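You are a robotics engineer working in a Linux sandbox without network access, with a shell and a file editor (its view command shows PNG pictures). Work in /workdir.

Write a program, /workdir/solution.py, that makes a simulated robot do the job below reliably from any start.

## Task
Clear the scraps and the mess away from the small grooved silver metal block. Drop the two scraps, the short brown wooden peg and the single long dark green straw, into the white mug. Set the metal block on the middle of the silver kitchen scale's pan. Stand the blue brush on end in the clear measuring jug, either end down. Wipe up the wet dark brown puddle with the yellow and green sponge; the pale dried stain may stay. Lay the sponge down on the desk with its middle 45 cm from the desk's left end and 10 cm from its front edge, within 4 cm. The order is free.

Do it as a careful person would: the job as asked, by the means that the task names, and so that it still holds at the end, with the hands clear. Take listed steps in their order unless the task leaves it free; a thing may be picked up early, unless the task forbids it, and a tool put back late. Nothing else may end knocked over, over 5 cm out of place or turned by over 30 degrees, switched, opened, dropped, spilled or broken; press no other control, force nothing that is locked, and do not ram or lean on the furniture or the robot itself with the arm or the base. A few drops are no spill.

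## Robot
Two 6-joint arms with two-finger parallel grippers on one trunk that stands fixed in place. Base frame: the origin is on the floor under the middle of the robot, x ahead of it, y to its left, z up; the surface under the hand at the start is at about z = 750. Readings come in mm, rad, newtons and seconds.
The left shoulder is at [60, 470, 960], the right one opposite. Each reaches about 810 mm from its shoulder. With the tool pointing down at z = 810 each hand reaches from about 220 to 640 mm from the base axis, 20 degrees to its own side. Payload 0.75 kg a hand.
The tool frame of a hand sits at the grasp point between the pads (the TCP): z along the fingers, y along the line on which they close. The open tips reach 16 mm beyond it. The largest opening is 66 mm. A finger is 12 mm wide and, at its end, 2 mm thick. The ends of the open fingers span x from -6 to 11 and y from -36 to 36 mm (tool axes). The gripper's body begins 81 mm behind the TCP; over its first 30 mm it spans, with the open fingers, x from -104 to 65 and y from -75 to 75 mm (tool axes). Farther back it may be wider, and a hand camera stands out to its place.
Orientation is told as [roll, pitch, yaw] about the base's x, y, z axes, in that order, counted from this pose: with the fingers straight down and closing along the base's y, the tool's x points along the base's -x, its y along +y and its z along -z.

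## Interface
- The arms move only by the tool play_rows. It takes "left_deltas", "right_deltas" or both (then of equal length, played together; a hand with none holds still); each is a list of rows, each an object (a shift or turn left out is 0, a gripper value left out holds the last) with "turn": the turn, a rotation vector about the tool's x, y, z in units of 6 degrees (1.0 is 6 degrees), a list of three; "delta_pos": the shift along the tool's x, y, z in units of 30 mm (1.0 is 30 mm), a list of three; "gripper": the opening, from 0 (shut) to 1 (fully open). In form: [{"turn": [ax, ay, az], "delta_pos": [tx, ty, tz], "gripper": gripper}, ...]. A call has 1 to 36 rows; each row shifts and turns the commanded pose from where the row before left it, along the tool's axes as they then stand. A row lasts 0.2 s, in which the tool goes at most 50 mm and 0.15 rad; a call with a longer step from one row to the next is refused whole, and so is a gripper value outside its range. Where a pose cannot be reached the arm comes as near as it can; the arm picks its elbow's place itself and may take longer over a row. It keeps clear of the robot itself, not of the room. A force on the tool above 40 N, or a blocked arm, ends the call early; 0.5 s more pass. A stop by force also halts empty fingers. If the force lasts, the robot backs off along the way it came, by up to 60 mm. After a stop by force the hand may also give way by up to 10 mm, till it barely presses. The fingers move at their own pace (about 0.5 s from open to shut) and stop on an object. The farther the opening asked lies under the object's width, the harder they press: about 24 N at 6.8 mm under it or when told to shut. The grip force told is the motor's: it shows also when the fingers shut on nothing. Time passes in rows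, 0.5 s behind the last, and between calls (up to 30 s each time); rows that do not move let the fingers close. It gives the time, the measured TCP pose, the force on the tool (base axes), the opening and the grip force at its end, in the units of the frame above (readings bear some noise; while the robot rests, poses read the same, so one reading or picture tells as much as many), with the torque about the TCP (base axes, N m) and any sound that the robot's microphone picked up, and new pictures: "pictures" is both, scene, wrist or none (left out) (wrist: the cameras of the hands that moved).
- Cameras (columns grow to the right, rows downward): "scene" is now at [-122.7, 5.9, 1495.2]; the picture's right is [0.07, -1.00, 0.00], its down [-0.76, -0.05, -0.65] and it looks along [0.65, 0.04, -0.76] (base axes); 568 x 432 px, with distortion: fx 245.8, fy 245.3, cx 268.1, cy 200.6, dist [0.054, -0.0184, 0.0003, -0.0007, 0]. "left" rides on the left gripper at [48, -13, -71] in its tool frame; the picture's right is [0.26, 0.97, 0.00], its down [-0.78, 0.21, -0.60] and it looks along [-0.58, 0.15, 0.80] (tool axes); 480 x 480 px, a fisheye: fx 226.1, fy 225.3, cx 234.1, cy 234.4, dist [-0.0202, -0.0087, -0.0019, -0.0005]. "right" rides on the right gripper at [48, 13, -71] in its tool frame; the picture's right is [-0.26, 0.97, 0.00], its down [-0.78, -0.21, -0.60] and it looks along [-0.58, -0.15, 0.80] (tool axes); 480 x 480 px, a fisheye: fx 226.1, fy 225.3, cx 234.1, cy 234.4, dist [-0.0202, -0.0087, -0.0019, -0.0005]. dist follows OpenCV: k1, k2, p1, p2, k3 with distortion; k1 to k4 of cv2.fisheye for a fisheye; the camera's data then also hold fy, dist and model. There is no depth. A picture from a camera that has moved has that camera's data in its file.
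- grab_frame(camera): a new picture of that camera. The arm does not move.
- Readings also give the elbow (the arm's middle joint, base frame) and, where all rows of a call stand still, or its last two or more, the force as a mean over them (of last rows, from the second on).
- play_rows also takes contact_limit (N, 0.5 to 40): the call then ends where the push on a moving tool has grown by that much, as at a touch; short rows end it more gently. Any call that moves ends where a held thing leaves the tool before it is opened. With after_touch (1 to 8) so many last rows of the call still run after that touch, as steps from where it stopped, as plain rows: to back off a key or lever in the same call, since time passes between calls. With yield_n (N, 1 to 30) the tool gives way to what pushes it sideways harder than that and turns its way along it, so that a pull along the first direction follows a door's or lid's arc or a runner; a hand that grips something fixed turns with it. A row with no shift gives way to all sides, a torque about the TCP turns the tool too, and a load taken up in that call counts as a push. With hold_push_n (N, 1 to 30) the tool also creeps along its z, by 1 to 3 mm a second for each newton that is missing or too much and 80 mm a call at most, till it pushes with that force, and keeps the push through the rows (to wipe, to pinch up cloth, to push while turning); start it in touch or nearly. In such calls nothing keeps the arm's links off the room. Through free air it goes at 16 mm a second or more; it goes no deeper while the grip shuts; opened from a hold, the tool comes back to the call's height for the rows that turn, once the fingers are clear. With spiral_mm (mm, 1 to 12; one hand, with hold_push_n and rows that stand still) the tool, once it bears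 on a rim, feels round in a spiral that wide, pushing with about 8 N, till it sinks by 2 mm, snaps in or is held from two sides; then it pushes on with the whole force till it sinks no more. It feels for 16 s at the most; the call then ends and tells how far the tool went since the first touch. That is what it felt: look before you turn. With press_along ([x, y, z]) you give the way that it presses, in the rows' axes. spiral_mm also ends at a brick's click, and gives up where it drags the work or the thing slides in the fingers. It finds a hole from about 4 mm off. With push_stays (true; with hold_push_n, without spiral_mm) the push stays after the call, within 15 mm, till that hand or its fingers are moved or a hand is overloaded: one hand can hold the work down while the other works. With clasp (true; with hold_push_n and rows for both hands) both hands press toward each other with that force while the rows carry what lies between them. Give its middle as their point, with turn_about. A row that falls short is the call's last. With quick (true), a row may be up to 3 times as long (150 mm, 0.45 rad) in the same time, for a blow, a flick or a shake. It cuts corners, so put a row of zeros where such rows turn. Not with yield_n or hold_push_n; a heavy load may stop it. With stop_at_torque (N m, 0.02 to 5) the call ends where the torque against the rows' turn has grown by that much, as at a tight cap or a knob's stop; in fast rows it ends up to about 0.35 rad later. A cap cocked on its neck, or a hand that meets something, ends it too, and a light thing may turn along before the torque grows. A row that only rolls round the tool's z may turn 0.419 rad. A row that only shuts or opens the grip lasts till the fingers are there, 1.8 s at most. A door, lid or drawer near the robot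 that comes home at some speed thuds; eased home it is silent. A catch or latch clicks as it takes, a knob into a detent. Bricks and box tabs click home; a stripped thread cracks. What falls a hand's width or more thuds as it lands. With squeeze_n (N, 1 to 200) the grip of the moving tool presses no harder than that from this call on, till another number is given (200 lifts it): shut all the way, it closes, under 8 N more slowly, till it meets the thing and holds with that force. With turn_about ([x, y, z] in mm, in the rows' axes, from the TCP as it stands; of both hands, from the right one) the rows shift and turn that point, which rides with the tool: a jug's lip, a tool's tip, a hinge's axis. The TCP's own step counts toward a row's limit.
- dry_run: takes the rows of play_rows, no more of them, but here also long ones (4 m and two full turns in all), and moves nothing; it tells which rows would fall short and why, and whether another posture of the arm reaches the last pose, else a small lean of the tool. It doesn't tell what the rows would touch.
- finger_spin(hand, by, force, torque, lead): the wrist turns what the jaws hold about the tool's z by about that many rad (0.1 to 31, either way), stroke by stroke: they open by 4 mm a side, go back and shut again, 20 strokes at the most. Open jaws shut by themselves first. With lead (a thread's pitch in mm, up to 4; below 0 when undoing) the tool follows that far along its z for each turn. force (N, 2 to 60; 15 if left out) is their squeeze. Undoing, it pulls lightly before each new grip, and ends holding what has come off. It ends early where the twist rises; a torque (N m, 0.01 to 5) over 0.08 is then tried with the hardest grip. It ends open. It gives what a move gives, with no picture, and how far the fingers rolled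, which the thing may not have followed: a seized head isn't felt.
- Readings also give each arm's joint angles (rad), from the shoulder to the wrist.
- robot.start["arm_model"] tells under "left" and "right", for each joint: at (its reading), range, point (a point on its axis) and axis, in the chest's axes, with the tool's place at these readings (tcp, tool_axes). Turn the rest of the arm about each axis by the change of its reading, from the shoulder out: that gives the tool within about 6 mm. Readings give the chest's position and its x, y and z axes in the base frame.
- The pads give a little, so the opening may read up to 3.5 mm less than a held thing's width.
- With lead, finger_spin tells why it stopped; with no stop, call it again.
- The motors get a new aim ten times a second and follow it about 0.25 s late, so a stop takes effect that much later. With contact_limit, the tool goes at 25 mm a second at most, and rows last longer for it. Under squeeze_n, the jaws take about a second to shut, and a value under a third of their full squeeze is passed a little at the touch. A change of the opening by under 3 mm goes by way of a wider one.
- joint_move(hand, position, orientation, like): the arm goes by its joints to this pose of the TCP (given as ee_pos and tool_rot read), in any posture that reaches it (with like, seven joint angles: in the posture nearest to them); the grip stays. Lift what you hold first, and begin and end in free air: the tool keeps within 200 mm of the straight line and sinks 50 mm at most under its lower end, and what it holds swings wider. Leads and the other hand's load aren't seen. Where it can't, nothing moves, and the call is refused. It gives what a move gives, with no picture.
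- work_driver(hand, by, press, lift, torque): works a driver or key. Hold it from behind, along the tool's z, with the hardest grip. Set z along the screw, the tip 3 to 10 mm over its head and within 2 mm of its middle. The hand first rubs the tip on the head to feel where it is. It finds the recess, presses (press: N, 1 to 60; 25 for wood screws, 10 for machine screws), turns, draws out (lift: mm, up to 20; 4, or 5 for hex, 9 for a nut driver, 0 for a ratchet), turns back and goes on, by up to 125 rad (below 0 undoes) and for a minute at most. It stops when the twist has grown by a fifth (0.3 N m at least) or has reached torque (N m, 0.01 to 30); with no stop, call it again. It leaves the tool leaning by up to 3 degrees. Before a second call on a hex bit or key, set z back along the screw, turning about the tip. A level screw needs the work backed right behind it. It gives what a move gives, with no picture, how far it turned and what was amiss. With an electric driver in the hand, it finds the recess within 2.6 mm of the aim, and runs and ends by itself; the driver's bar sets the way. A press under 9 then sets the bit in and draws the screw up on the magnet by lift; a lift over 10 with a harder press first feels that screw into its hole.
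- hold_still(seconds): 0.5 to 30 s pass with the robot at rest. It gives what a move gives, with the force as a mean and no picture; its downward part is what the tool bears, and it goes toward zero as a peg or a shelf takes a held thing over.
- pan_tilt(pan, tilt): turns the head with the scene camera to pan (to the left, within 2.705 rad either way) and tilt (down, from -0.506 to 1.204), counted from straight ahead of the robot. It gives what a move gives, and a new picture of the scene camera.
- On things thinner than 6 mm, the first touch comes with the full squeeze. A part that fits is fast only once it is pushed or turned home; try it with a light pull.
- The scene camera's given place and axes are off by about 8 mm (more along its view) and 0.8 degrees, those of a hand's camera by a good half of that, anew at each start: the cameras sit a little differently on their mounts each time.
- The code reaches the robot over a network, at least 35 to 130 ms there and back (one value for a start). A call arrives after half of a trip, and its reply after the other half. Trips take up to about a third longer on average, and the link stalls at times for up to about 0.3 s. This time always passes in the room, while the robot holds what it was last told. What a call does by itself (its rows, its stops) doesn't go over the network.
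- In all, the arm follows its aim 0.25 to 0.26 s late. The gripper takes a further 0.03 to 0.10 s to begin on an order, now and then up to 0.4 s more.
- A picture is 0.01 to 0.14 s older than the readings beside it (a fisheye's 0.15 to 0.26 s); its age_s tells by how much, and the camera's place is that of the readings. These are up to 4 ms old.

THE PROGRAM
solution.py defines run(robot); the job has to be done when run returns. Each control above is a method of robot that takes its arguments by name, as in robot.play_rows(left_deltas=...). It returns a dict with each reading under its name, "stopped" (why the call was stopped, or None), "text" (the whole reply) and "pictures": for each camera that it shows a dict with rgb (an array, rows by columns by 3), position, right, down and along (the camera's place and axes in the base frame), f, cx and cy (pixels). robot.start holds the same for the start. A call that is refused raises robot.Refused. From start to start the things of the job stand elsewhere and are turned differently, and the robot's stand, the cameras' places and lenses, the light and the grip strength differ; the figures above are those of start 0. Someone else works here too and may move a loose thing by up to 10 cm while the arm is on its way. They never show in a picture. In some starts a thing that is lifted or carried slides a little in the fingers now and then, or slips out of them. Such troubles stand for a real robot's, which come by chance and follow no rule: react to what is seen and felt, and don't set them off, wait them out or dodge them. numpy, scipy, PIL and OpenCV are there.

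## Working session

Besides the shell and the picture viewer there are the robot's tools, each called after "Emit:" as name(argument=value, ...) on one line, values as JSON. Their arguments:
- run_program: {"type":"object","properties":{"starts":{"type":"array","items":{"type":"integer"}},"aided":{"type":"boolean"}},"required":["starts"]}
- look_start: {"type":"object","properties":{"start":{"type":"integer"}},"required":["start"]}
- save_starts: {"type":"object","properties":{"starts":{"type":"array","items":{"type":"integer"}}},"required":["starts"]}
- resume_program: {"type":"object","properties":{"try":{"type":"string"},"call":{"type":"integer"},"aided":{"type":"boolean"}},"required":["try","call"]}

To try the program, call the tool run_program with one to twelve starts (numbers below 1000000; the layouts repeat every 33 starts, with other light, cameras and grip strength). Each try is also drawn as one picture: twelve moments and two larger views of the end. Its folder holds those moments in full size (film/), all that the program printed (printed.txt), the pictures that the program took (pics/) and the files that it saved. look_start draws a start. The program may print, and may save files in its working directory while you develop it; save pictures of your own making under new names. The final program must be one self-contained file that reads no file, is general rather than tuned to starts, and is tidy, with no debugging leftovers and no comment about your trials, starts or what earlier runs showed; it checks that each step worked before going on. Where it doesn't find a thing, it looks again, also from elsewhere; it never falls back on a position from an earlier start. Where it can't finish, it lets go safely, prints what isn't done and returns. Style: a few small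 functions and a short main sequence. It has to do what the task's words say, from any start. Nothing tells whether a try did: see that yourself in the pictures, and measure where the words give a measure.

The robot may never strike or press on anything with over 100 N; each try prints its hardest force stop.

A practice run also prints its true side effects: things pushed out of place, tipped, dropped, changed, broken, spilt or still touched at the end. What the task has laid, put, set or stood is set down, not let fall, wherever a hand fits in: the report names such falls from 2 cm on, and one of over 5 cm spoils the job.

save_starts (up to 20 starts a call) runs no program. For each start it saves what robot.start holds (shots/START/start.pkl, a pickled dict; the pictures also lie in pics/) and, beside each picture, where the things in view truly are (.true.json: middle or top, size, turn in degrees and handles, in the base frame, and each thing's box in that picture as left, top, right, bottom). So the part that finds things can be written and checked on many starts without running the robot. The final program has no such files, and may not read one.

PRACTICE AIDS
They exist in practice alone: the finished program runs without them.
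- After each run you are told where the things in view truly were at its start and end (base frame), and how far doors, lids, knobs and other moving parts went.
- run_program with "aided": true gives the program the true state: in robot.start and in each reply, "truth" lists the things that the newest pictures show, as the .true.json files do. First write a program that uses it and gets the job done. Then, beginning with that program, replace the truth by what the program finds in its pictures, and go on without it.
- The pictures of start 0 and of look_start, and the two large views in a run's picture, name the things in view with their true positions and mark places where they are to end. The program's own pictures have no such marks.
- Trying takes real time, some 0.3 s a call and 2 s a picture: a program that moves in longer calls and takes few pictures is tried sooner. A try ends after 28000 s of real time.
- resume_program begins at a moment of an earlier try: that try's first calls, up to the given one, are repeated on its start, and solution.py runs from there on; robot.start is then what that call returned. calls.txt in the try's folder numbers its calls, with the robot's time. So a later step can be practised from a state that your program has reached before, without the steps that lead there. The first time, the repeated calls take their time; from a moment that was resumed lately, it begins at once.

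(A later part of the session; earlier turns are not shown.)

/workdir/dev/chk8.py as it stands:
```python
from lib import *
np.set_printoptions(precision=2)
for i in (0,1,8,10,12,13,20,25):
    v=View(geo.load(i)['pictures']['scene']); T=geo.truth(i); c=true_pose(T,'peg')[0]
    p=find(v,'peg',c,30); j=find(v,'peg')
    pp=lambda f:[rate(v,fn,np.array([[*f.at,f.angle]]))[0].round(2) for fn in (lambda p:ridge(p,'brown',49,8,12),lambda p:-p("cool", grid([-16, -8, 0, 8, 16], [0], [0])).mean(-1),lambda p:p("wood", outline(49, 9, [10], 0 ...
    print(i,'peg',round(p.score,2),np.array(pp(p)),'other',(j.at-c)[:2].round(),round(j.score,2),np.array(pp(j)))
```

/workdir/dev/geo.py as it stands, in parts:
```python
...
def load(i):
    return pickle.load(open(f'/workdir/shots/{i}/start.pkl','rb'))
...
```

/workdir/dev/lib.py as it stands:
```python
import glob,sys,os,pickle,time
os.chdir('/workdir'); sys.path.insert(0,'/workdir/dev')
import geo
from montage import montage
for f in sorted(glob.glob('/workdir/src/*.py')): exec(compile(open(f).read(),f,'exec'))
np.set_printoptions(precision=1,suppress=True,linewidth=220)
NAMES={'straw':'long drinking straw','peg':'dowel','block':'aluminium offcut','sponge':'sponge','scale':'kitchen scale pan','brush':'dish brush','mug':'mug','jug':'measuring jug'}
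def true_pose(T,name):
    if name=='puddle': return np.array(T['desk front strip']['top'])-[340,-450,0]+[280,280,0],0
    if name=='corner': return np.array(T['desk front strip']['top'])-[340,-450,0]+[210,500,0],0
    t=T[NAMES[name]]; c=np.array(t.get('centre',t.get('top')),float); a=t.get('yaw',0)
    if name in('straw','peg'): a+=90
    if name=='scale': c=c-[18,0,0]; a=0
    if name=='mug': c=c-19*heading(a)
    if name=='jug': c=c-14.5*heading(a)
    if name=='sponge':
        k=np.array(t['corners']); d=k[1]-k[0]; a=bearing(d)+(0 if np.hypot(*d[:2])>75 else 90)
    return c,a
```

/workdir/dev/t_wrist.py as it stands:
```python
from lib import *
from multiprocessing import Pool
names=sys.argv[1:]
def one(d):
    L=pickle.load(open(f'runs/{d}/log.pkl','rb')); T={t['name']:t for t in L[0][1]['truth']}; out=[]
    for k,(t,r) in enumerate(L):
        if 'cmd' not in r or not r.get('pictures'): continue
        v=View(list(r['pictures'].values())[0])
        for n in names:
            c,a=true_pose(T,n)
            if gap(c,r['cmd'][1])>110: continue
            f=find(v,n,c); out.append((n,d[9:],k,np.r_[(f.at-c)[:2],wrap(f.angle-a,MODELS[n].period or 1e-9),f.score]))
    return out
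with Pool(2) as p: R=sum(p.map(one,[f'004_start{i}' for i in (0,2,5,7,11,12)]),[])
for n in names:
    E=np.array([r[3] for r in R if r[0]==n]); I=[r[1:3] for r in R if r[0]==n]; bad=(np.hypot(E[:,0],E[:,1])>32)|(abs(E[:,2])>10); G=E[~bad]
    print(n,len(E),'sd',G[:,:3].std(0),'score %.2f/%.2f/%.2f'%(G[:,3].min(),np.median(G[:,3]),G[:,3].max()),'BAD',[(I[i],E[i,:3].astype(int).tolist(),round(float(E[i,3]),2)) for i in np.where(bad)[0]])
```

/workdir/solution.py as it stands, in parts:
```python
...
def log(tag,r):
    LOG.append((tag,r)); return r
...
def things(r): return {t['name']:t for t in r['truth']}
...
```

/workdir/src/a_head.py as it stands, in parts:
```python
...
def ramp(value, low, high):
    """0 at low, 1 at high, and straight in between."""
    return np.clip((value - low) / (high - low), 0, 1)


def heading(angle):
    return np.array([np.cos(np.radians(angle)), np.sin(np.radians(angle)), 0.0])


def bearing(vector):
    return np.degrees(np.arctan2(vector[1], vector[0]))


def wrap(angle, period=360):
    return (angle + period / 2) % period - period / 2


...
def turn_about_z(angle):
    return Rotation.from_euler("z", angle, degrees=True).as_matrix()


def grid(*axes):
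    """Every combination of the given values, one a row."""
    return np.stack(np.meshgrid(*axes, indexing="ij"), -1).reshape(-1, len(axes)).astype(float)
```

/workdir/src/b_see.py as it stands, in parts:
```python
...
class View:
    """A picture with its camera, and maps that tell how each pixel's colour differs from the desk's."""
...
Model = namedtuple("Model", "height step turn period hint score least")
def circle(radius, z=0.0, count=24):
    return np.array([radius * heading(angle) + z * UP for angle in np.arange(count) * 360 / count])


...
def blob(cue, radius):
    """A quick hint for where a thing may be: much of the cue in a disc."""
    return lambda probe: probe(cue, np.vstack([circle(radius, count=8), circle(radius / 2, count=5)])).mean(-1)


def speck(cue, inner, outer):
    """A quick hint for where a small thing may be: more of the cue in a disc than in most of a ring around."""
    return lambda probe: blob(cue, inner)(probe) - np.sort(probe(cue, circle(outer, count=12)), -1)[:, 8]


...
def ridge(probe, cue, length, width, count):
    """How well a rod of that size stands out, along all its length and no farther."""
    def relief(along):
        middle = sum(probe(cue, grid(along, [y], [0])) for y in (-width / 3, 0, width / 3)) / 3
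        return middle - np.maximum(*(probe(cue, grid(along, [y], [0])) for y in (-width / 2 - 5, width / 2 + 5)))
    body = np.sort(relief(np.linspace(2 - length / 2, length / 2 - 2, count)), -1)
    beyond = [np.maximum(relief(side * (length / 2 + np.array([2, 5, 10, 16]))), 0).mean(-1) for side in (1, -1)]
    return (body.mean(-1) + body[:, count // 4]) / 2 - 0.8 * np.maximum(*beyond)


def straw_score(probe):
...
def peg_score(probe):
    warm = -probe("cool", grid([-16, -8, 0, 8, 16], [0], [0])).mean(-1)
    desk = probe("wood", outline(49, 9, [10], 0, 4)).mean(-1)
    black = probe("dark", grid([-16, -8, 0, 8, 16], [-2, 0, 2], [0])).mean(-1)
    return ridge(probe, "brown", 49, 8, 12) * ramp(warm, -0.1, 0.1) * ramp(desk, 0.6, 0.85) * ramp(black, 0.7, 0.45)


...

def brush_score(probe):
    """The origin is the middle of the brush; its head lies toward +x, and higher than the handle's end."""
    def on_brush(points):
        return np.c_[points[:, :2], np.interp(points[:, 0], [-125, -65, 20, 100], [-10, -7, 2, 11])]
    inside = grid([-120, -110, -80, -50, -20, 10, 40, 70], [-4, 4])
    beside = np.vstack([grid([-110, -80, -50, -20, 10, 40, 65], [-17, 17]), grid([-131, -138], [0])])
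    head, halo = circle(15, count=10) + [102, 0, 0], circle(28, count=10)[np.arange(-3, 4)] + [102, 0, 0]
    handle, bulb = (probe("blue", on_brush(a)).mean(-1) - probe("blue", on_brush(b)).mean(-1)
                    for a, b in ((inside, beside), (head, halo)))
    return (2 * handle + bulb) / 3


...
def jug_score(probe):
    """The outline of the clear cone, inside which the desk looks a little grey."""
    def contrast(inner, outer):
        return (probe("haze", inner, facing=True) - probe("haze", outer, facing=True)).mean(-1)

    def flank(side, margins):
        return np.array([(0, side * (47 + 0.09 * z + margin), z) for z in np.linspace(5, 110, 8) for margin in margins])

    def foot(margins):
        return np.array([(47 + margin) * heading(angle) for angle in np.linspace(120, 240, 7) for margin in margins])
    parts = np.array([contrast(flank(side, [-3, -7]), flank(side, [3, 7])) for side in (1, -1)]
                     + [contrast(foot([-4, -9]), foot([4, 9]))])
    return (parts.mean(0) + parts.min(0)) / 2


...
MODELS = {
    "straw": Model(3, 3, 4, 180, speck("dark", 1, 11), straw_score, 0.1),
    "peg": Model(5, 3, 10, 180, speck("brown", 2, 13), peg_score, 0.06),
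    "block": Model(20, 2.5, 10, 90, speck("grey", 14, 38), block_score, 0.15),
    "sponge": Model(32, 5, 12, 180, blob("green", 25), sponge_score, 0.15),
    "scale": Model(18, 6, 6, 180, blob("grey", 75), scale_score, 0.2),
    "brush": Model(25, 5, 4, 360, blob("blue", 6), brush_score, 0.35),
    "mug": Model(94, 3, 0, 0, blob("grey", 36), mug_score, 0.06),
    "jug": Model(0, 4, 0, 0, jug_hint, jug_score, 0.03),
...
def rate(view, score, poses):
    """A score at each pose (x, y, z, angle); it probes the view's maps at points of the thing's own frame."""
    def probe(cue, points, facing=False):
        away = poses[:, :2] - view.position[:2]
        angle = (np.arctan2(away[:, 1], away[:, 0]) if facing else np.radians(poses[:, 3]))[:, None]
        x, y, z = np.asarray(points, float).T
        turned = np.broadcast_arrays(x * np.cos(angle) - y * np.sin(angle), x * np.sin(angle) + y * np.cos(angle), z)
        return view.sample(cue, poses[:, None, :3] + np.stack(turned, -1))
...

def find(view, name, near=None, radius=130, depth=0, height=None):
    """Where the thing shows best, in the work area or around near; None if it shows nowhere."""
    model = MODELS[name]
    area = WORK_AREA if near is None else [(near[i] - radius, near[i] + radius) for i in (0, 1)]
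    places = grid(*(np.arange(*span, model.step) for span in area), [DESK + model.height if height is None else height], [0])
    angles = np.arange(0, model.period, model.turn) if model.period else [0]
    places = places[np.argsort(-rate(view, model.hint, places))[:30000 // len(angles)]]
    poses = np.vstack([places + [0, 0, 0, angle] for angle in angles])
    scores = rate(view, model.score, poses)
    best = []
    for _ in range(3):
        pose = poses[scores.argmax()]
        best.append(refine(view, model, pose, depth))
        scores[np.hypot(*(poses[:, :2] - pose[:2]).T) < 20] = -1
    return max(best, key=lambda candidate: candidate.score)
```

```bash
cd /workdir; python - <<'E'
s=open('src/b_see.py').read()
s=s.replace('''    body = np.sort(relief(np.linspace(2 - length / 2, length / 2 - 2, count)), -1)
    beyond = [np.maximum(relief(side * (length / 2 + np.array([2, 5, 10, 16]))), 0).mean(-1) for side in (1, -1)]
    return (body.mean(-1) + body[:, count // 4]) / 2 - 0.8 * np.maximum(*beyond)
''','''    body = np.sort(relief(np.linspace(2 - length / 2, length / 2 - 2, count)), -1)
    strength = np.maximum((body.mean(-1) + body[:, count // 4]) / 2, 1e-3)
    beyond = [np.maximum(relief(side * (length / 2 + np.array([3, 6, 11, 17]))), 0).mean(-1) for side in (1, -1)]
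    return np.sqrt(strength) * ramp(np.maximum(*beyond) / strength, 0.7, 0)
''')
s=s.replace('ramp(black, 0.7, 0.45)','ramp(black, 0.8, 0.3)')
open('src/b_see.py','w').write(s)
E
cd dev; python chk8.py;  time python t_scene.py 33; time python t_wrist.py straw peg
```

```text
0 peg 0.48 [0.48 0.21 1.   0.15 0.17] other [-51. 200.] 0.7 [0.7  0.29 0.93 0.29 0.43]
1 peg 0.51 [0.51 0.25 1.   0.16 0.29] other [-49. 185.] 0.65 [0.78 0.26 0.95 0.38 0.49]
8 peg 0.5 [0.5  0.27 1.   0.19 0.25] other [-38. 197.] 0.57 [0.71 0.33 0.86 0.4  0.7 ]
10 peg 0.49 [0.49 0.25 1.   0.13 0.29] other [-5.  0.] 0.49 [0.49 0.24 1.   0.13 0.28]
12 peg 0.44 [0.44 0.19 1.   0.12 0.17] other [-42. 212.] 0.6 [0.63 0.26 0.93 0.32 0.46]
13 peg 0.53 [0.53 0.28 1.   0.15 0.27] other [-53. 216.] 0.59 [0.79 0.7  0.87 0.43 1.14]
20 peg 0.55 [0.55 0.27 1.   0.16 0.27] other [-51. 199.] 0.54 [0.75 0.42 0.85 0.44 0.96]
25 peg 0.55 [0.55 0.35 1.   0.16 0.34] other [-38. 153.] 0.67 [0.72 0.47 0.89 0.33 0.45]
straw   mean [ 1.9 -0.9 -0.5] sd [1.3 3.1 0.8] max [ 6.1 11.9  2. ] raw max [20.7 25.2] score 0.48/0.58/0.77 t 0.8 BAD [] 0
peg     mean [-0.5  1.5  3.5] sd [0.9 1.1 2.2] max [2.  3.4 7.5] raw max [17.8 16.8] score 0.49/0.59/0.61 t 0.6 BAD [(0, -49, 201, 0.7), (1, -50, 195, 0.65), (2, -53, 208, 0.68), (5, -49, 201, 0.65), (6, -53, 204, 0.63), (7, -41, 182, 0.57), (8, -51, 211, 0.57), (9, -30, 144, 0.62), (12, -50, 207, 0.6), (13, -51, 207, 0.59), (14, -32, 154, 0.64), (16, -42, 175, 0.65)] 28
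block   mean [0.7 0.7 0.5] sd [0.8 1.1 1.4] max [2.2 3.8 3.7] raw max [20.9 17. ] score 0.77/0.91/1.14 t 0.6 BAD [] 0
sponge  mean [-1.5  0.9  0.3] sd [0.4 1.5 0.8] max [2.9 5.8 2.2] raw max [23.  29.2] score 0.26/0.39/0.50 t 0.6 BAD [] 0
scale   mean [-1.1 -0.   0.4] sd [0.7 1.  0.6] max [3.3 3.  2. ] raw max [18.5 18.2] score 0.37/0.49/0.57 t 0.6 BAD [] 0
brush   mean [-2.7  5.1  0.7] sd [1.  2.3 0.5] max [5.5 8.5 1.8] raw max [17.2 21.9] score 0.66/0.76/0.84 t 0.2 BAD [] 0
mug     mean [ 1.6  0.9 -0. ] sd [1.5 1.9 0. ] max [4.7 6.9 0. ] raw max [24.4 24.9] score 0.13/0.19/0.28 t 0.6 BAD [] 0
jug     mean [ 4.2  0.2 -0. ] sd [1.9 0.3 0. ] max [6.5 0.6 0. ] raw max [20.1  4.3] score 0.08/0.08/0.08 t 0.5 BAD [(0, -32, 180, 0.09), (1, -74, 158, 0.09), (2, -160, 165, 0.12), (3, -123, 143, 0.09), (4, -81, 253, 0.08), (5, -121, 178, 0.09), (6, -26, 277, 0.08), (7, -156, 248, 0.12), (8, -12, 156, 0.09), (10, -29, 182, 0.09), (11, -129, 182, 0.09), (12, 32, 260, 0.08)] 30
puddle  mean [0.7 0.  0. ] sd [0.8 1.2 0. ] max [2.5 3.1 0. ] raw max [18.3 21.4] score 0.82/0.87/0.93 t 0.2 BAD [] 0
straw 66 sd [ 4.6 10.3  1.3] score 0.69/0.83/0.88 BAD []
peg 48 sd [5.5 8.6 4.6] score 0.40/0.50/0.74 BAD [(('0', 23), [11, -11, -15], 0.62), (('2', 38), [-9, -10, 10], 0.42), (('5', 17), [5, -7, -11], 0.62), (('7', 36), [16, -6, 11], 0.48), (('7', 38), [-34, 122, -69], 0.61), (('12', 17), [17, -11, -12], 0.55), (('12', 23), [-2, -9, 11], 0.56)]
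real	1m27.015s
user	2m20.099s
sys	0m16.644s

real	0m38.802s
user	1m7.352s
sys	0m4.901s
```

```bash
cd /workdir; python - <<'E'
s=open('src/b_see.py').read()
s=s.replace('''    def relief(along):
        middle = sum(probe(cue, grid(along, [y], [0])) for y in (-width / 3, 0, width / 3)) / 3
        return middle - np.maximum(*(probe(cue, grid(along, [y], [0])) for y in (-width / 2 - 5, width / 2 + 5)))
''','''    def relief(along, across=0):
        middle = sum(probe(cue, grid(along, [across + y], [0])) for y in (-width / 3, 0, width / 3)) / 3
        return middle - np.maximum(*(probe(cue, grid(along, [across + y], [0])) for y in (-width / 2 - 5, width / 2 + 5)))
''')
s=s.replace('''    beyond = [np.maximum(relief(side * (length / 2 + np.array([3, 6, 11, 17]))), 0).mean(-1) for side in (1, -1)]
    return np.sqrt(strength) * ramp(np.maximum(*beyond) / strength, 0.7, 0)
''','''    beyond = [np.maximum(relief(side * (length / 2 + np.array([3, 7, 14])), across), 0).mean(-1)
              for side in (1, -1) for across in (-5, 0, 5)]
    return np.sqrt(strength) * ramp(np.max(beyond, 0) / strength, 0.7, 0)
''')
s=s.replace('''    return (parts.mean(0) + parts.min(0)) / 2
''','''    return (parts.mean(0) + parts.min(0)) / 2 * ramp(blob("haze", 35)(probe), 0.24, 0.2) * blob("wood", 35)(probe)
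''')
open('src/b_see.py','w').write(s)
E
cd dev; time python t_scene.py 33 peg jug straw; time python t_wrist.py straw peg
```

```text
peg     mean [0.5 0.8 1. ] sd [0.8 0.6 3. ] max [1.9 2.6 6. ] raw max [19.5 17.8] score 0.39/0.48/0.59 t 1.1 BAD [] 0
jug     mean [ 4.1  0.2 -0. ] sd [2.7 1.2 0. ] max [8.8 2.7 0. ] raw max [28.8 20.6] score 0.05/0.07/0.08 t 0.5 BAD [(4, 43, -106, 0.04), (13, 86, -114, 0.04), (18, 36, -27, 0.04), (23, -123, 190, 0.05), (24, -93, 264, 0.07)] 5
straw   mean [1.3 0.6 0. ] sd [0.4 0.7 0.7] max [2.1 2.1 1.9] raw max [19.2 21. ] score 0.47/0.57/0.76 t 1.2 BAD [] 0
straw 66 sd [ 4.6 10.6  1.3] score 0.69/0.82/0.88 BAD []
peg 48 sd [4.8 8.9 3. ] score 0.37/0.49/0.73 BAD [(('5', 17), [5, -7, -12], 0.62)]
real	0m50.666s
user	1m33.483s
sys	0m4.753s

real	0m45.062s
user	1m24.345s
sys	0m4.355s
```

```bash
cd /workdir; python - <<'E'
s=open('src/b_see.py').read()
s=s.replace('''def brush_score(probe):
    """The origin is the middle of the brush; its head lies toward +x, and higher than the handle's end."""
    def on_brush(points):
        return np.c_[points[:, :2], np.interp(points[:, 0], [-125, -65, 20, 100], [-10, -7, 2, 11])]
    inside = grid([-120, -110, -80, -50, -20, 10, 40, 70], [-4, 4])
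    beside = np.vstack([grid([-110, -80, -50, -20, 10, 40, 65], [-17, 17]), grid([-131, -138], [0])])
    head, halo = circle(15, count=10) + [102, 0, 0], circle(28, count=10)[np.arange(-3, 4)] + [102, 0, 0]
    handle, bulb = (probe("blue", on_brush(a)).mean(-1) - probe("blue", on_brush(b)).mean(-1)
                    for a, b in ((inside, beside), (head, halo)))
    return (2 * handle + bulb) / 3
''','''def brush_contrast(probe, inside, outside):
    """The origin is the middle of the brush; its head lies toward +x, and higher than the handle's end."""
    def blue(points):
        return probe("blue", np.c_[points[:, :2], np.interp(points[:, 0], [-125, -65, 20, 100], [-10, -7, 2, 11])]).mean(-1)
    return blue(inside) - blue(outside)


def handle_score(probe):
    along = [-105, -85, -65, -45, -25]
    return brush_contrast(probe, np.vstack([grid(along, [-8, -4, 4, 8]), grid([-123, -120, -116], [-3, 3])]),
                          np.vstack([grid(along, [-17, -13, 13, 17]), grid([-127, -131, -138], [-3, 3])]))


def brush_score(probe):
    neck = brush_contrast(probe, grid([10, 40, 70], [-3, 3]), grid([10, 40, 65], [-16, 16]))
    head = brush_contrast(probe, circle(15, count=10) + [102, 0, 0], circle(28, count=10)[np.arange(-3, 4)] + [102, 0, 0])
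    return (handle_score(probe) + neck + head) / 3
''')
s=s.replace('''    "mug": Model(''','''    "handle": Model(25, 4, 5, 360, blob("wood", 1), handle_score, 0.35),
    "mug": Model(''')
s=s.replace('blob("wood", 1), handle_score','None, handle_score')
s=s.replace('''def find(view, name, near=None, radius=130, depth=0, height=None):''','''def find(view, name, near=None, radius=130, depth=0, height=None, angles=None):''')
s=s.replace('''    angles = np.arange(0, model.period, model.turn) if model.period else [0]
    places = places[np.argsort(-rate(view, model.hint, places))[:30000 // len(angles)]]
''','''    if angles is None:
        angles = np.arange(0, model.period, model.turn) if model.period else [0]
    if model.hint:
        places = places[np.argsort(-rate(view, model.hint, places))[:30000 // len(angles)]]
''')
s=s.replace('''    return max(best, key=lambda candidate: candidate.score)
''','''    found = max(best, key=lambda candidate: candidate.score)
    return found if found.score >= model.least else None
''')
s=s.replace('"straw": Model(3, 3, 4, 180, speck("dark", 1, 11), straw_score, 0.1)','"straw": Model(3, 3, 4, 180, speck("dark", 1, 11), straw_score, 0.3)').replace('peg_score, 0.06)','peg_score, 0.28)').replace('block_score, 0.15)','block_score, 0.5)')
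open('src/b_see.py','w').write(s)
E
cat > src/c_move.py <<'E'
# ---------------------------------------------------------------- moving
# A pose is (x, y, z, angle, lean): the fingers close across the heading angle, and lean toward it.

class Setback(Exception):
    """A step did not go as it should."""


def tool_axes(pose):
    return Rotation.from_euler("ZY", [pose[3], -pose[4]], degrees=True).as_matrix() @ np.diag([-1.0, 1.0, -1.0])


def pose_with(point, place, angle, lean):
    """The pose that brings a point of the tool's frame to a place."""
    return np.array([*(place - tool_axes([0, 0, 0, angle, lean]) @ point), angle, lean])


def shifted(pose, shift):
    return np.array(pose, float) + [*shift, 0, 0]


def raised(pose, height):
    return shifted(pose, height * UP)


def hand_points(opening):
    """Points on the fingers, their rail, the two cameras and the wrist, in the tool's frame."""
    fingers = [(x, side * (opening / 2 + thick), z) for side in (1, -1)
               for z, thick, ends in ((16, 3, (-5, 10)), (0, 11, (-11, 13)), (-25, 21, (-18, 17)), (-55, 28, (-26, 20)))
               for x in ends]
    return np.vstack([fingers, grid([-35, 28], [-75, -50, -25, 0, 25, 50, 75], [-77]), grid([-104, -70], [-22, 22], [-81, -125]),
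                      grid([65], [-28, 0, 28], [-64, -90]), circle(50, -130, 8), circle(45, -200, 8)])


def clearance(pose, points, posts):
    """How far points of the tool's frame keep from upright posts, each (x, y, radius, top)."""
    points = pose[:3] + points @ tool_axes(pose).T
    beside = np.linalg.norm(points[:, None, :2] - posts[:, :2], axis=-1) - posts[:, 2]
    return np.maximum(beside, points[:, None, 2] - posts[:, 3]).min()


class Arm:
    """One arm. It keeps track of the pose that it was told, which the soft joints trail by some millimetres."""
    LINK, HAND, REACH = 303.0, 200.0, 592.0

    def __init__(self, robot, side):
        self.robot, self.side = robot, side
        self.shoulder = np.add(robot.start["chest position"], robot.start["arm_model"][side]["point"][1])
        self.lag = np.zeros(3)
        self.load = np.zeros((0, 3))
        self.read(robot.start)
        self.aim_where_it_is()

    def read(self, reply):
        self.position = np.array(reply[self.side + "_ee_pos"], float)
        self.axes = Rotation.from_euler("xyz", reply[self.side + "_tool_rot"]).as_matrix() @ np.diag([-1.0, 1.0, -1.0])
        self.opening = reply[self.side + "_grip_width"]

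    def aim_where_it_is(self):
        angle = bearing(self.axes[:, 1]) - 90
        lean = np.degrees(np.arctan2(self.axes[:, 2] @ heading(angle), -self.axes[2, 2]))
        self.aim, self.aim_axes = self.unwound([*self.position, angle, lean]), self.axes

    def to_wrist(self, pose):
        return pose[:3] - self.HAND * tool_axes(pose)[:, 2] - self.shoulder

    def unwound(self, pose):
        """The same pose, with its angle within half a turn of the way that the arm points."""
        pose = np.array(pose, float)
        waist = bearing(self.to_wrist(pose))
        pose[3] = waist + wrap(pose[3] - waist)
        return pose

    def within_reach(self, pose):
        wrist = self.to_wrist(pose)
        excess = np.hypot(*wrist[:2]) - np.sqrt(self.REACH ** 2 - wrist[2] ** 2)
        return shifted(pose, -max(excess, 0) * heading(bearing(wrist)))

    def strain(self, pose):
        """0 for an easy pose, more near the arm's limits or with the wrist stretched out, and infinite beyond them."""
        wrist = self.to_wrist(pose)
        distance, waist = np.linalg.norm(wrist), bearing(wrist)
        if not 170 < distance < self.REACH - 4 or abs(wrap(pose[3] - waist)) > 168:
            return np.inf
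        slope = np.arcsin(wrist[2] / distance) - np.arccos(distance / 2 / self.LINK)
        forearm, fingers = np.cos(slope) * heading(waist) + np.sin(slope) * UP, tool_axes(pose)[:, 2]
        bend = np.degrees(np.arccos(forearm @ fingers))
        twist = np.degrees(np.arccos(np.cross(forearm, fingers) @ heading(waist + 90) / np.sin(np.radians(bend))))
        if not 14 < bend < 118 or twist > 140:
            return np.inf
        return 12 * ramp(distance, 550, self.REACH) + 12 * ramp(bend, 30, 14) + 8 * ramp(twist, 90, 140)

    def line(self, start, end, step):
        """Poses along the way from start to end, in steps that the arm can follow."""
        change = end - start
        count = np.ceil(max(np.linalg.norm(change[:3]) / step, np.linalg.norm(change[3:]) / 6, 1))
        return [self.within_reach(start + change * (i + 1) / count) for i in range(int(count))]

    def play(self, rows, **options):
        reply = self.robot.play_rows(**{self.side + "_deltas": rows}, **options)
        self.read(reply)
        return reply

    def follow(self, *poses, step=30, **options):
        """Goes through the poses; tells whether a touch, which contact_limit asks for, ended the way early."""
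        corners = [self.aim] + [self.unwound(pose) for pose in poses]
        way = [pose for start, end in zip(corners, corners[1:]) for pose in self.line(start, end, step)]
        for first in range(0, len(way), 36):
            rows, start = [], self.aim
            for pose in way[first:first + 36]:
                turn = Rotation.from_matrix(self.aim_axes.T @ tool_axes(pose)).as_rotvec(degrees=True)
                rows.append({"turn": list(turn / 6), "delta_pos": list((pose - self.aim)[:3] @ self.aim_axes / 30)})
                self.aim, self.aim_axes = pose, tool_axes(pose)
            reply = self.play(rows, **options)
            if reply["stopped"]:
                if "row's line" not in reply["text"]:
                    self.aim_where_it_is()
                    raise Setback(f"the {self.side} arm was stopped: {reply['stopped']}")
                self.aim = np.array([*start[:2], self.position[2], *start[3:]])
                return True
        return False

    def settle(self, pose):
        """Comes down onto a pose, where friction is least fickle, and learns how far it stays behind its aim."""
        aim = shifted(pose, self.lag)
        self.follow(raised(aim, max(self.aim[2] - aim[2], 28)), aim)
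        self.lag = np.clip(aim[:3] - self.position, -15, 15)

    def lower(self, height, limit=4):
        """Goes straight down to that height, and tells whether it touched something on the way."""
        return self.follow(raised(self.aim, height - self.position[2]), step=5, contact_limit=limit)

    def grip(self, opening, force=200):
        self.play([{"gripper": min(opening / 66, 1)}] + [{}] * 2, squeeze_n=force)

    def look(self):
        return View(self.robot.grab_frame(camera=self.side)["pictures"][self.side])

    def shape(self):
        return np.vstack([hand_points(self.opening), self.load])

    def travel(self, pose, posts):
        """Rises as far as the things in the way need, and goes over to above the pose."""
        pose, shape = self.unwound(pose), self.shape()
        for height in np.arange(pose[2], 1250, 20):
            start, end = raised(self.aim, max(height - self.aim[2], 0)), raised(pose, height - pose[2])
            if min(clearance(passing, shape, posts) for passing in [start] + self.line(start, end, 20)) > 45:
                break
        self.follow(start, end)

    def choose(self, options, shape, posts):
        """Of options, each (cost, pose, detail), the one that is easiest and leaves most room; None if none does."""
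        def merit(option):
            room = clearance(option[1], shape, posts)
            return min(room, 30) + 2 * min(room, 10) - option[0] - self.strain(option[1])
        best = max(options, key=merit)
        return best if np.isfinite(merit(best)) else None


E
cat > src/d_job.py <<'E'
# ---------------------------------------------------------------- the job

# Where along a thing it may be held, at which turns to it, how high the finger tips go, how wide it is and the
# fingers open, which leans are wanted and allowed, and points that outline it (along, across, height).
Hold = namedtuple("Hold", "spots turns tips width opening force leans body")
HOLDS = {
    "block": Hold([0], [0, 90, 180, 270], 5, 38, 60, 200, (0, -20, 25), grid([-19, 19], [-19, 19], [0, 20])),
    "peg": Hold([0, -8, 8], [0, 180], 0, 9, 28, 200, (0, -20, 30), grid([-25, 0, 25], [0], [4])),
    "straw": Hold([-30, 30], [0, 180], 0, 6, 26, 200, (-15, -25, 25), grid([-61, -30, 0, 30, 61], [0], [3])),
    "sponge": Hold([0, -12, 12], [0, 180], 13, 60, 66, 200, (0, -20, 20), grid([-45, 0, 45], [-30, 30], [0, 32])),
    "brush": Hold([-75], [0, 180], 0, 24, 52, 200, (-15, -20, 20), grid(np.linspace(-125, 125, 7), [-15, 15], [0, 35])),
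}
# Upright posts that cover each thing: (along, across, radius, height).
POSTS = {
    "block": [(0, 0, 26, 20)],
    "peg": [(x, 0, 6, 9) for x in (-20, -10, 0, 10, 20)],
    "straw": [(x, 0, 5, 6) for x in range(-60, 61, 12)],
    "sponge": [(x, y, 22, 32) for x in (-27, 0, 27) for y in (-12, 12)],
    "scale": [(x, y, 30, 18) for x in range(-85, 86, 34) for y in range(-60, 61, 30)],
    "brush": [(x, 0, 15, 30) for x in range(-115, 90, 20)] + [(102, 0, 26, 40)],
    "mug": [(0, 0, 41, 95), (0, 0, 62, 85)],
    "jug": [(0, 0, 64, 145), (0, 0, 90, 135)],
}
FINGER_TIPS = np.array([2.5, 0.0, 16.0])


def placed(points, thing):
    """Points of a thing's own frame, with heights above the desk, in the base frame."""
    return np.array(points, float) @ turn_about_z(thing.angle).T + [*thing.at[:2], DESK]


class Job:
    def __init__(self, robot):
        self.robot = robot
        self.left, self.right = Arm(robot, "left"), Arm(robot, "right")
        self.things = {}

    def posts(self, *ignored):
        posts = [(*placed([x, y, 0], thing)[:2], radius, DESK + height) for name, thing in self.things.items()
                 if name not in ignored for x, y, radius, height in POSTS.get(name, [])]
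        return np.array(posts + [(0, 0, 1, 0)], float)

    def park(self, arm):
        arm.follow(raised(arm.aim, max(1050 - arm.aim[2], 0)), [250, 600 if arm is self.left else -450, 1080, 0, 0])

    def survey(self):
        self.view = View(self.robot.pan_tilt(pan=0.3, tilt=0.92)["pictures"]["scene"])
        found = {name: find(self.view, name) for name in [*POSTS, "puddle"]}
        self.things = {name: thing for name, thing in found.items() if thing}

    def grasp_pose(self, name, thing, spot, turn, lean):
        hold = HOLDS[name]
        return pose_with(FINGER_TIPS, placed([spot, 0, hold.tips], thing), thing.angle + turn, lean)

    def plan_grasp(self, arm, name):
        hold, thing = HOLDS[name], self.things[name]
        wanted, least, most = hold.leans
        options = []
        for spot, turn, lean in grid(hold.spots, hold.turns, np.arange(least, most + 1, 5)):
            pose = self.grasp_pose(name, thing, spot, turn, lean)
            backward = abs(spot) > 20 and spot * np.cos(np.radians(turn)) < 0
            cost = 0.3 * abs(lean - (-wanted if backward else wanted)) + 0.2 * abs(spot) + 15 * backward
            cost += 0.02 * abs(arm.unwound(pose)[3] - bearing(arm.to_wrist(pose)))
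            options.append((cost, pose, (spot, turn, lean)))
        return arm.choose(options, hand_points(hold.opening), self.posts(name))

    def sight(self, arm, name, expected, radius, depth=0):
        """The thing as the hand's camera shows it, told by the angle that is nearest to the expected one."""
        model = "handle" if name == "brush" else name
        angles = expected.angle + np.arange(-30, 31, 5) if name == "brush" else None
        thing = find(arm.look(), model, expected.at, radius, depth, angles=angles)
        if thing is None:
            raise Setback(f"the {arm.side} hand's camera does not show the {name}")
        return thing._replace(angle=expected.angle + wrap(thing.angle - expected.angle, MODELS[model].period or 360))

    def pick(self, arm, name):
        hold, thing = HOLDS[name], self.things[name]
        _, pose, grasp = self.plan_grasp(arm, name)
        arm.grip(66)
        arm.travel(raised(pose, 140), self.posts())
        arm.settle(raised(pose, 110))
        thing = self.sight(arm, name, thing, 60)
        above = 32 if name == "sponge" else 42
        for _ in range(5):
            arm.settle(raised(self.grasp_pose(name, thing, *grasp), above))
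            thing = self.sight(arm, name, thing, 25, 3 if hold.tips else 0)
            pose = raised(self.grasp_pose(name, thing, *grasp), thing.at[2] - DESK - MODELS[name].height)
            miss = (pose[:3] - arm.position) @ turn_about_z(pose[3])
            if abs(miss[0]) < 6 and abs(miss[1]) < (1.2 if name == "sponge" else 3):
                break
        arm.grip(hold.opening)
        touched = arm.lower(pose[2] if hold.tips else pose[2] - 16)
        note("down", name, touched, arm.position - pose[:3])
        arm.grip(0, hold.force)
        note("held", name, arm.opening)
        if not hold.width - 5 < arm.opening < hold.width + 5:
            raise Setback(f"the fingers missed the {name}")
        arm.load = (placed(hold.body, thing) - [*arm.position[:2], pose[2]]) @ tool_axes(pose)
        arm.offset = np.array([*(thing.at - self.things[name].at)[:2], 0])
        del self.things[name]

    def release(self, arm, opening=66):
        arm.grip(opening)
        arm.load = np.zeros((0, 3))

    def plan_set_down(self, arm, place):
        middle = arm.load.mean(0)
        rise = -((arm.load - middle) @ tool_axes(arm.aim).T)[:, 2].min()
        options = [(0.05 * abs(wrap(angle - arm.aim[3])), pose_with(middle, place + rise * UP, angle, arm.aim[4]), None)
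                   for angle in range(-180, 180, 10)]
        return arm.choose(options, arm.shape(), self.posts("scale"))[1]

    def set_down(self, arm, pose):
        arm.settle(raised(pose, 25))
        touched = arm.lower(pose[2] - 20)
        note("set", touched, arm.position - pose[:3])
        self.release(arm)
        arm.follow(raised(arm.aim, 80), step=15)

    def weigh_block(self):
        if self.plan_grasp(self.right, "block") is None:
            self.pick(self.left, "block")
            pose = self.plan_set_down(self.left, np.array([self.things["scale"].at[0] - 70, self.things["scale"].at[1] + 140, DESK]))
            self.left.travel(raised(pose, 60), self.posts())
            self.set_down(self.left, pose)
            self.park(self.left)
            self.survey()
        arm = self.right
        self.pick(arm, "block")
        scale = self.things["scale"]
        pan = lambda scale: scale.at + 18 * heading(wrap(scale.angle, 180))
        pose = self.plan_set_down(arm, pan(scale))
        arm.travel(raised(pose, 120), self.posts())
        arm.settle(raised(pose, 100))
        seen = self.sight(arm, "scale", scale, 60)
        self.set_down(arm, shifted(pose, pan(seen) - pan(scale)))
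        self.park(arm)

    def locate_mug(self, arm):
        mug = self.things["mug"]
        angle = bearing(mug.at - arm.shoulder)
        pose = pose_with(np.array([60.0, 0, 75]), mug.at, angle, 0)
        arm.travel(raised(pose, 25), self.posts())
        arm.settle(pose)
        return self.sight(arm, "mug", mug, 60, 3)

    def drop_peg(self):
        arm = self.left
        self.pick(arm, "peg")
        mug = self.locate_mug(arm)
        pose = pose_with(arm.load.mean(0), mug.at, *arm.aim[3:])
        arm.settle(raised(pose, 30))
        arm.settle(raised(pose, -6))
        self.release(arm, 24)
        self.locate_mug(arm)
        self.park(arm)

    def plan_upright(self, arm, place, slope, ignored):
        """A pose in which the held thing hangs at that slope, with its far end at the place."""
        ends = arm.load[np.argsort(np.linalg.norm(arm.load, axis=1))]
        count = 4 if len(ends) > 5 else 1
        end = ends[-count:].mean(0)
        along = end - arm.load.mean(0)
        side = np.sign(along[0])
        lean = side * (slope - np.degrees(np.arctan2(along[2], abs(along[0]))))
        options = [(0.1 * abs(wrap(angle + 90 * (side - 1) + 75)), pose_with(end, place, angle, lean), end) for angle in range(-180, 180, 10)]
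        options = [(cost + arm.strain(raised(pose, 170)), pose, end) for cost, pose, end in options]
        return arm.choose(options, hand_points(arm.opening), self.posts(*ignored))[1:]

    def drop_straw(self):
        arm = self.left
        self.pick(arm, "straw")
        mug = self.locate_mug(arm)
        pose, end = self.plan_upright(arm, mug.at - 50 * UP, 78, [])
        note("upright", pose, end)
        arm.travel(raised(pose, 100), self.posts())
        arm.settle(raised(pose, 70))
        self.robot.grab_frame(camera="scene")
        arm.lower(pose[2])
        self.robot.grab_frame(camera="scene")
        self.release(arm, 30)
        arm.follow(raised(arm.aim, 100))
        self.locate_mug(arm)
        self.park(arm)


E
cat > dev/hook.py <<'E'


# ---- development hooks
import pickle, os
np.set_printoptions(precision=1, suppress=True, linewidth=200)
LOG = []
NOTES = []
def note(*a):
    NOTES.append(" ".join(str(round(float(x), 2)) if isinstance(x, (float, np.floating)) else str(x) for x in a))
class Spy:
    def __init__(s, robot):
        s.r = robot; s.start = robot.start; s.Refused = robot.Refused; s.n = 0; LOG.append(("start", {}, robot.start))
    def __getattr__(s, name):
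        def call(**k):
            r = getattr(s.r, name)(**k); s.n += 1; LOG.append((name, k, r))
            if r.get("stopped"): note(f"#{s.n} STOP", r["stopped"][:150])
            if "fell short" in r["text"] or "short of" in r["text"]: note(f"#{s.n} SHORT", r["text"][:200])
            for line in r["text"].split("\n"):
                if "sound" in line.lower() or "heard" in line.lower(): note(f"#{s.n}", line[:150])
            if r.get("pictures"): note(f"#{s.n} picture", list(r["pictures"]), "t", r.get("t", ""))
            return r
        return call
_find = find
def find(view, name, near=None, *a, **k):
    f = _find(view, name, near, *a, **k)
    note("   find", name, *((f.at, f.angle, f.score) if f else ("none",)), *(("d", f.at - near) if f and near is not None else ()))
    return f
_run = run
def run(robot):
    spy = Spy(robot)
    import builtins
    globals()["print"] = lambda *a: (note("PRINT", f"#{spy.n}", *a), builtins.print(f"#{spy.n}", *a))
    try:
        _run(spy)
    finally:
        pickle.dump(LOG, open("log.pkl", "wb")); open("notes.txt", "w").write("\n".join(NOTES) + "\n")
E
cat > dev/exp4.py <<'E'
def run(robot):
    job = Job(robot)
    job.park(job.left); job.park(job.right)
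    for step in (job.weigh_block, job.drop_peg, job.drop_straw):
        job.survey()
        try:
            step()
        except Setback as why:
            print(why)
            for arm in (job.left, job.right):
                job.release(arm); job.park(arm)
E
cat > dev/build.sh <<'E'
#!/bin/sh
# build.sh [extra files]: src + extras -> solution.py
cd /workdir; cat src/*.py "$@" > solution.py; python -m py_compile solution.py && wc -l solution.py
E
chmod +x dev/build.sh; dev/build.sh dev/exp4.py dev/hook.py; python - <<'E'
import pickle
for d in ('003_start0','005_start0'):
    L=pickle.load(open(f'/workdir/runs/{d}/log.pkl','rb'))
    n=0
    for t,r in L:
        if r.get('stopped') and n<2: print(repr(r['stopped']),'\n',r['text'][:900],'\n'); n+=1
E
```

```text
680 solution.py
"stopped in row 10 (left hand): the force on the tool changed by as much as was asked; the commanded pose now lies on the row's line, as far along as the tool got" 
 t: 31.1
left_ee_pos: [303.9, 346.1, 766.1]
left_tool_rot: [-0.002, -0.018, -0.518]
left_wrist_force: [-3.8, 1.5, 3.2]
left_moment: [0.02, -0.37, -0.02]
left_grip_width: 26.3
left_grip_force: 0.4
left_joint angles: [0.468, 0.265, 0.0, 2.412, 0.007, 0.449, -0.058]
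left_elbow: [181.0, 408.9, 1234.0]
right_ee_pos: [251.0, -400.2, 1046.8]
right_tool_rot: [-0.007, 0.004, 0.003]
right_wrist_force: [-2.1, -2.4, -2.9]
right_moment: [0.15, -0.19, 0.01]
right_grip_width: 65.9
right_grip_force: 0.0
right_joint angles: [0.356, -0.513, 0.0, 2.098, -0.005, 1.564, 0.351]
right_elbow: [-28.9, -503.0, 1251.1]
left joints allow a turn about the tool's z of: [2.967, -3.142]
chest position: [-0.0, -0.1, 959.9]
chest axes: [[1.0, 0.0, 0.0001], [0.0, 1.0, 0.0001], [-0.0001, -0.0001, 1.0]]
head pan, tilt: [0.07, 0.86]
stopped in row 10 (left hand): the force on the tool changed by as much as was asked; the comm 
```

Emit:
run_program(starts=[0], aided=true)

```text
start 0: the program ran to its end; ended at 94 s after 46 calls; force stops 0; side effects: sponge was laid on the spill, not wiped over it; picture: runs/008_start0/film.png
truly, at the start (base frame, mm): dowel middle [364.0, 25.0, 754.0], turned -90.0 degrees; mug middle [418.0, 259.0, 797.0], turned -177.0 degrees; long drinking straw middle [319.0, 218.0, 753.0], turned 20.0 degrees; aluminium offcut middle [362.0, 82.0, 760.0], turned 8.0 degrees; kitchen scale pan top [398.0, -110.0, 768.0], turned -90.0 degrees; dish brush middle [240.0, 60.0, 770.0], turned -90.0 degrees; measuring jug middle [521.0, 88.0, 822.0], turned -107.0 degrees; sponge middle [395.0, 453.0, 766.0]; desk front strip top [340.0, -450.0, 750.0], turned -90.0 degrees; dial middle [540.0, 250.0, 798.0], turned to 0.0 degrees (shut 0.0, open 355.0); kitchen timer middle [540.0, 250.0, 767.0], turned -90.0 degrees; function key middle [514.0, -392.0, 770.0], slid to -0.0 (shut 0.0, open 3.0); alt key middle [522.0, -415.0, 770.0], slid to -0.0 (shut 0.0, open 3.0)
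truly, at the end (base frame, mm): dowel middle [364.0, 25.0, 754.0], turned -90.0 degrees; mug middle [418.0, 259.0, 797.0], turned -177.0 degrees; long drinking straw middle [377.0, 285.0, 753.0], turned 16.0 degrees; aluminium offcut middle [362.0, 82.0, 760.0], turned 8.0 degrees; kitchen scale pan top [398.0, -110.0, 768.0], turned -90.0 degrees; dish brush middle [240.0, 60.0, 770.0], turned -90.0 degrees; measuring jug middle [521.0, 88.0, 822.0], turned -107.0 degrees; sponge middle [395.0, 453.0, 766.0]; desk front strip top [340.0, -450.0, 750.0], turned -90.0 degrees; control key middle [505.0, -368.0, 770.0], slid to -0.0 (shut 0.0, open 3.0); function key middle [514.0, -392.0, 770.0], slid to -0.0 (shut 0.0, open 3.0); alt key middle [522.0, -415.0, 770.0], slid to -0.0 (shut 0.0, open 3.0); shift key middle [525.0, -368.0, 771.0], slid to -0.0 (shut 0.0, open 3.0); kitchen scale tare button middle [294.0, -165.0, 769.0], slid to -0.0 (shut 0.0, open 2.0); letter z key middle [536.0, -397.0, 771.0], slid to -0.0 (shut 0.0, open 3.0); letter x key middle [542.0, -415.0, 771.0], slid to -0.0 (shut 0.0, open 3.0)
truly, parts that move: dial turns from 0 (shut) to 355 (open) degrees: 0 at the start, 0 to 0 on the way, 0 at the end; function key slides from 0 (shut) to 3 (open) mm: -0 at the start, -0 to -0 on the way, -0 at the end; alt key slides from 0 (shut) to 3 (open) mm: -0 at the start, -0 to -0 on the way, -0 at the end; control key slides from 0 (shut) to 3 (open) mm: -0 at the start, -0 to -0 on the way, -0 at the end; shift key slides from 0 (shut) to 3 (open) mm: -0 at the start, -0 to -0 on the way, -0 at the end; letter z key slides from 0 (shut) to 3 (open) mm: -0 at the start, -0 to -0 on the way, -0 at the end; kitchen scale tare button slides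 from 0 (shut) to 2 (open) mm: -0 at the start, -0 to -0 on the way, -0 at the end; letter x key slides from 0 (shut) to 3 (open) mm: -0 at the start, -0 to -0 on the way, -0 at the end
#14 the fingers missed the block
#28 the fingers missed the peg
#42 the left hand's camera does not show the straw
```

```bash
cd /workdir; cat runs/008_start0/notes.txt; ls runs/008_start0/pics; cat runs/008_start0/calls.txt | head -20 | cut -c1-200
```

```text
#3 picture ['scene'] t 6.0
   find block [361.1  81.2 770. ] 7.33 0.84
   find peg [362.   26.6 755. ] 1.17 0.47
   find straw [318.  215.7 753. ] 110.33 0.54
   find sponge [389.2 449.9 782. ] -5.0 0.32
   find scale [ 377.1 -109.   768. ] 0.7 0.49
   find brush [236.5  67.8 775. ] 271.0 0.71
   find mug [432.6 256.9 844. ] 0.0 0.22
   find jug [523.8 101.3 750. ] 0.0 0.06
   find puddle [278.9 276.  751. ] 0.0 0.85
#7 picture ['right'] t 
   find block [367.5  80.4 770. ] 8.5 1.28 d [ 6.4 -0.8  0. ]
#9 picture ['right'] t 
   find block [373.4  81.7 760.4] 8.5 1.14 d [ 5.9  1.3 -9.6]
#11 picture ['right'] t 
   find block [371.8  81.4 761.6] 9.17 1.19 d [-1.6 -0.3  1.2]
#13 STOP stopped in row 4 (right hand): the force on the tool changed by as much as was asked; the commanded pose now lies on the row's line, as far along as t
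down block True [ 1.7 -2.  39.3]
held block 0.0
PRINT #14 the fingers missed the block
#19 picture ['scene'] t 35.8
   find block [361.1  81.4 770. ] 7.33 0.84
   find peg [361.7  26.5 755. ] 1.67 0.46
   find straw [318.2 215.6 753. ] 109.87 0.52
   find sponge [389.4 449.1 782. ] -5.0 0.31
   find scale [ 376.8 -108.8  768. ] 0.5 0.49
   find brush [236.6  67.4 775. ] 271.0 0.7
   find mug [432.8 257.  844. ] 0.0 0.22
   find jug [523.6 101.3 750. ] 0.0 0.06
   find puddle [279.2 275.6 751. ] 0.0 0.85
#23 picture ['left'] t 
   find peg [368.8  16.7 755. ] -1.33 0.59 d [ 7.  -9.8  0. ]
#25 picture ['left'] t 
   find peg [366.7  15.7 755. ] -1.0 0.52 d [-2.1 -1.   0. ]
#27 STOP stopped in row 2 (left hand): the force on the tool changed by as much as was asked; the commanded pose now lies on the row's line, as far along as th
down peg True [ 4.3  0.7 37.5]
held peg 0.0
PRINT #28 the fingers missed the peg
#34 picture ['scene'] t 70.0
   find block [361.1  81.2 770. ] 7.33 0.84
   find peg [362.   26.8 755. ] 1.0 0.47
   find straw [317.7 216.8 753. ] 110.2 0.53
   find sponge [389.1 449.8 782. ] -5.0 0.31
   find scale [ 376.8 -108.8  768. ] 0.7 0.48
   find brush [236.6  67.5 775. ] 271.0 0.69
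   find mug [432.6 257.5 844. ] 0.0 0.21
   find jug [524.3 101.3 750. ] 0.0 0.06
   find puddle [278.1 275.8 751. ] 0.0 0.86
#38 picture ['left'] t 
   find straw [319.  209.9 753. ] 109.13 0.84 d [ 1.4 -6.8  0. ]
#40 picture ['left'] t 
   find straw [316.9 209.7 753. ] 109.0 0.85 d [-2.1 -0.2  0. ]
#42 picture ['left'] t 
   find straw none
PRINT #42 the left hand's camera does not show the straw
000_left.json
000_left.png
000_right.json
000_right.png
000_scene.json
000_scene.png
003_scene.json
003_scene.png
009_right.json
009_right.png
011_right.json
011_right.png
013_right.json
013_right.png
024_scene.json
024_scene.png
030_left.json
030_left.png
032_left.json
032_left.png
043_scene.json
043_scene.png
049_left.json
049_left.png
051_left.json
051_left.png
053_left.json
053_left.png
1 3.2 s play_rows
2 4.8 s play_rows
3 6.0 s pan_tilt
4 11.3 s play_rows
5 15.9 s play_rows
6 17.0 s play_rows
7 17.1 s grab_frame
8 18.8 s play_rows
9 18.9 s grab_frame
10 20.1 s play_rows
11 20.2 s grab_frame
12 21.7 s play_rows
13 23.0 s play_rows
14 24.6 s play_rows
15 25.8 s play_rows
16 26.8 s play_rows
17 28.4 s play_rows
18 34.7 s play_rows
19 35.8 s pan_tilt
20 41.1 s play_rows
```

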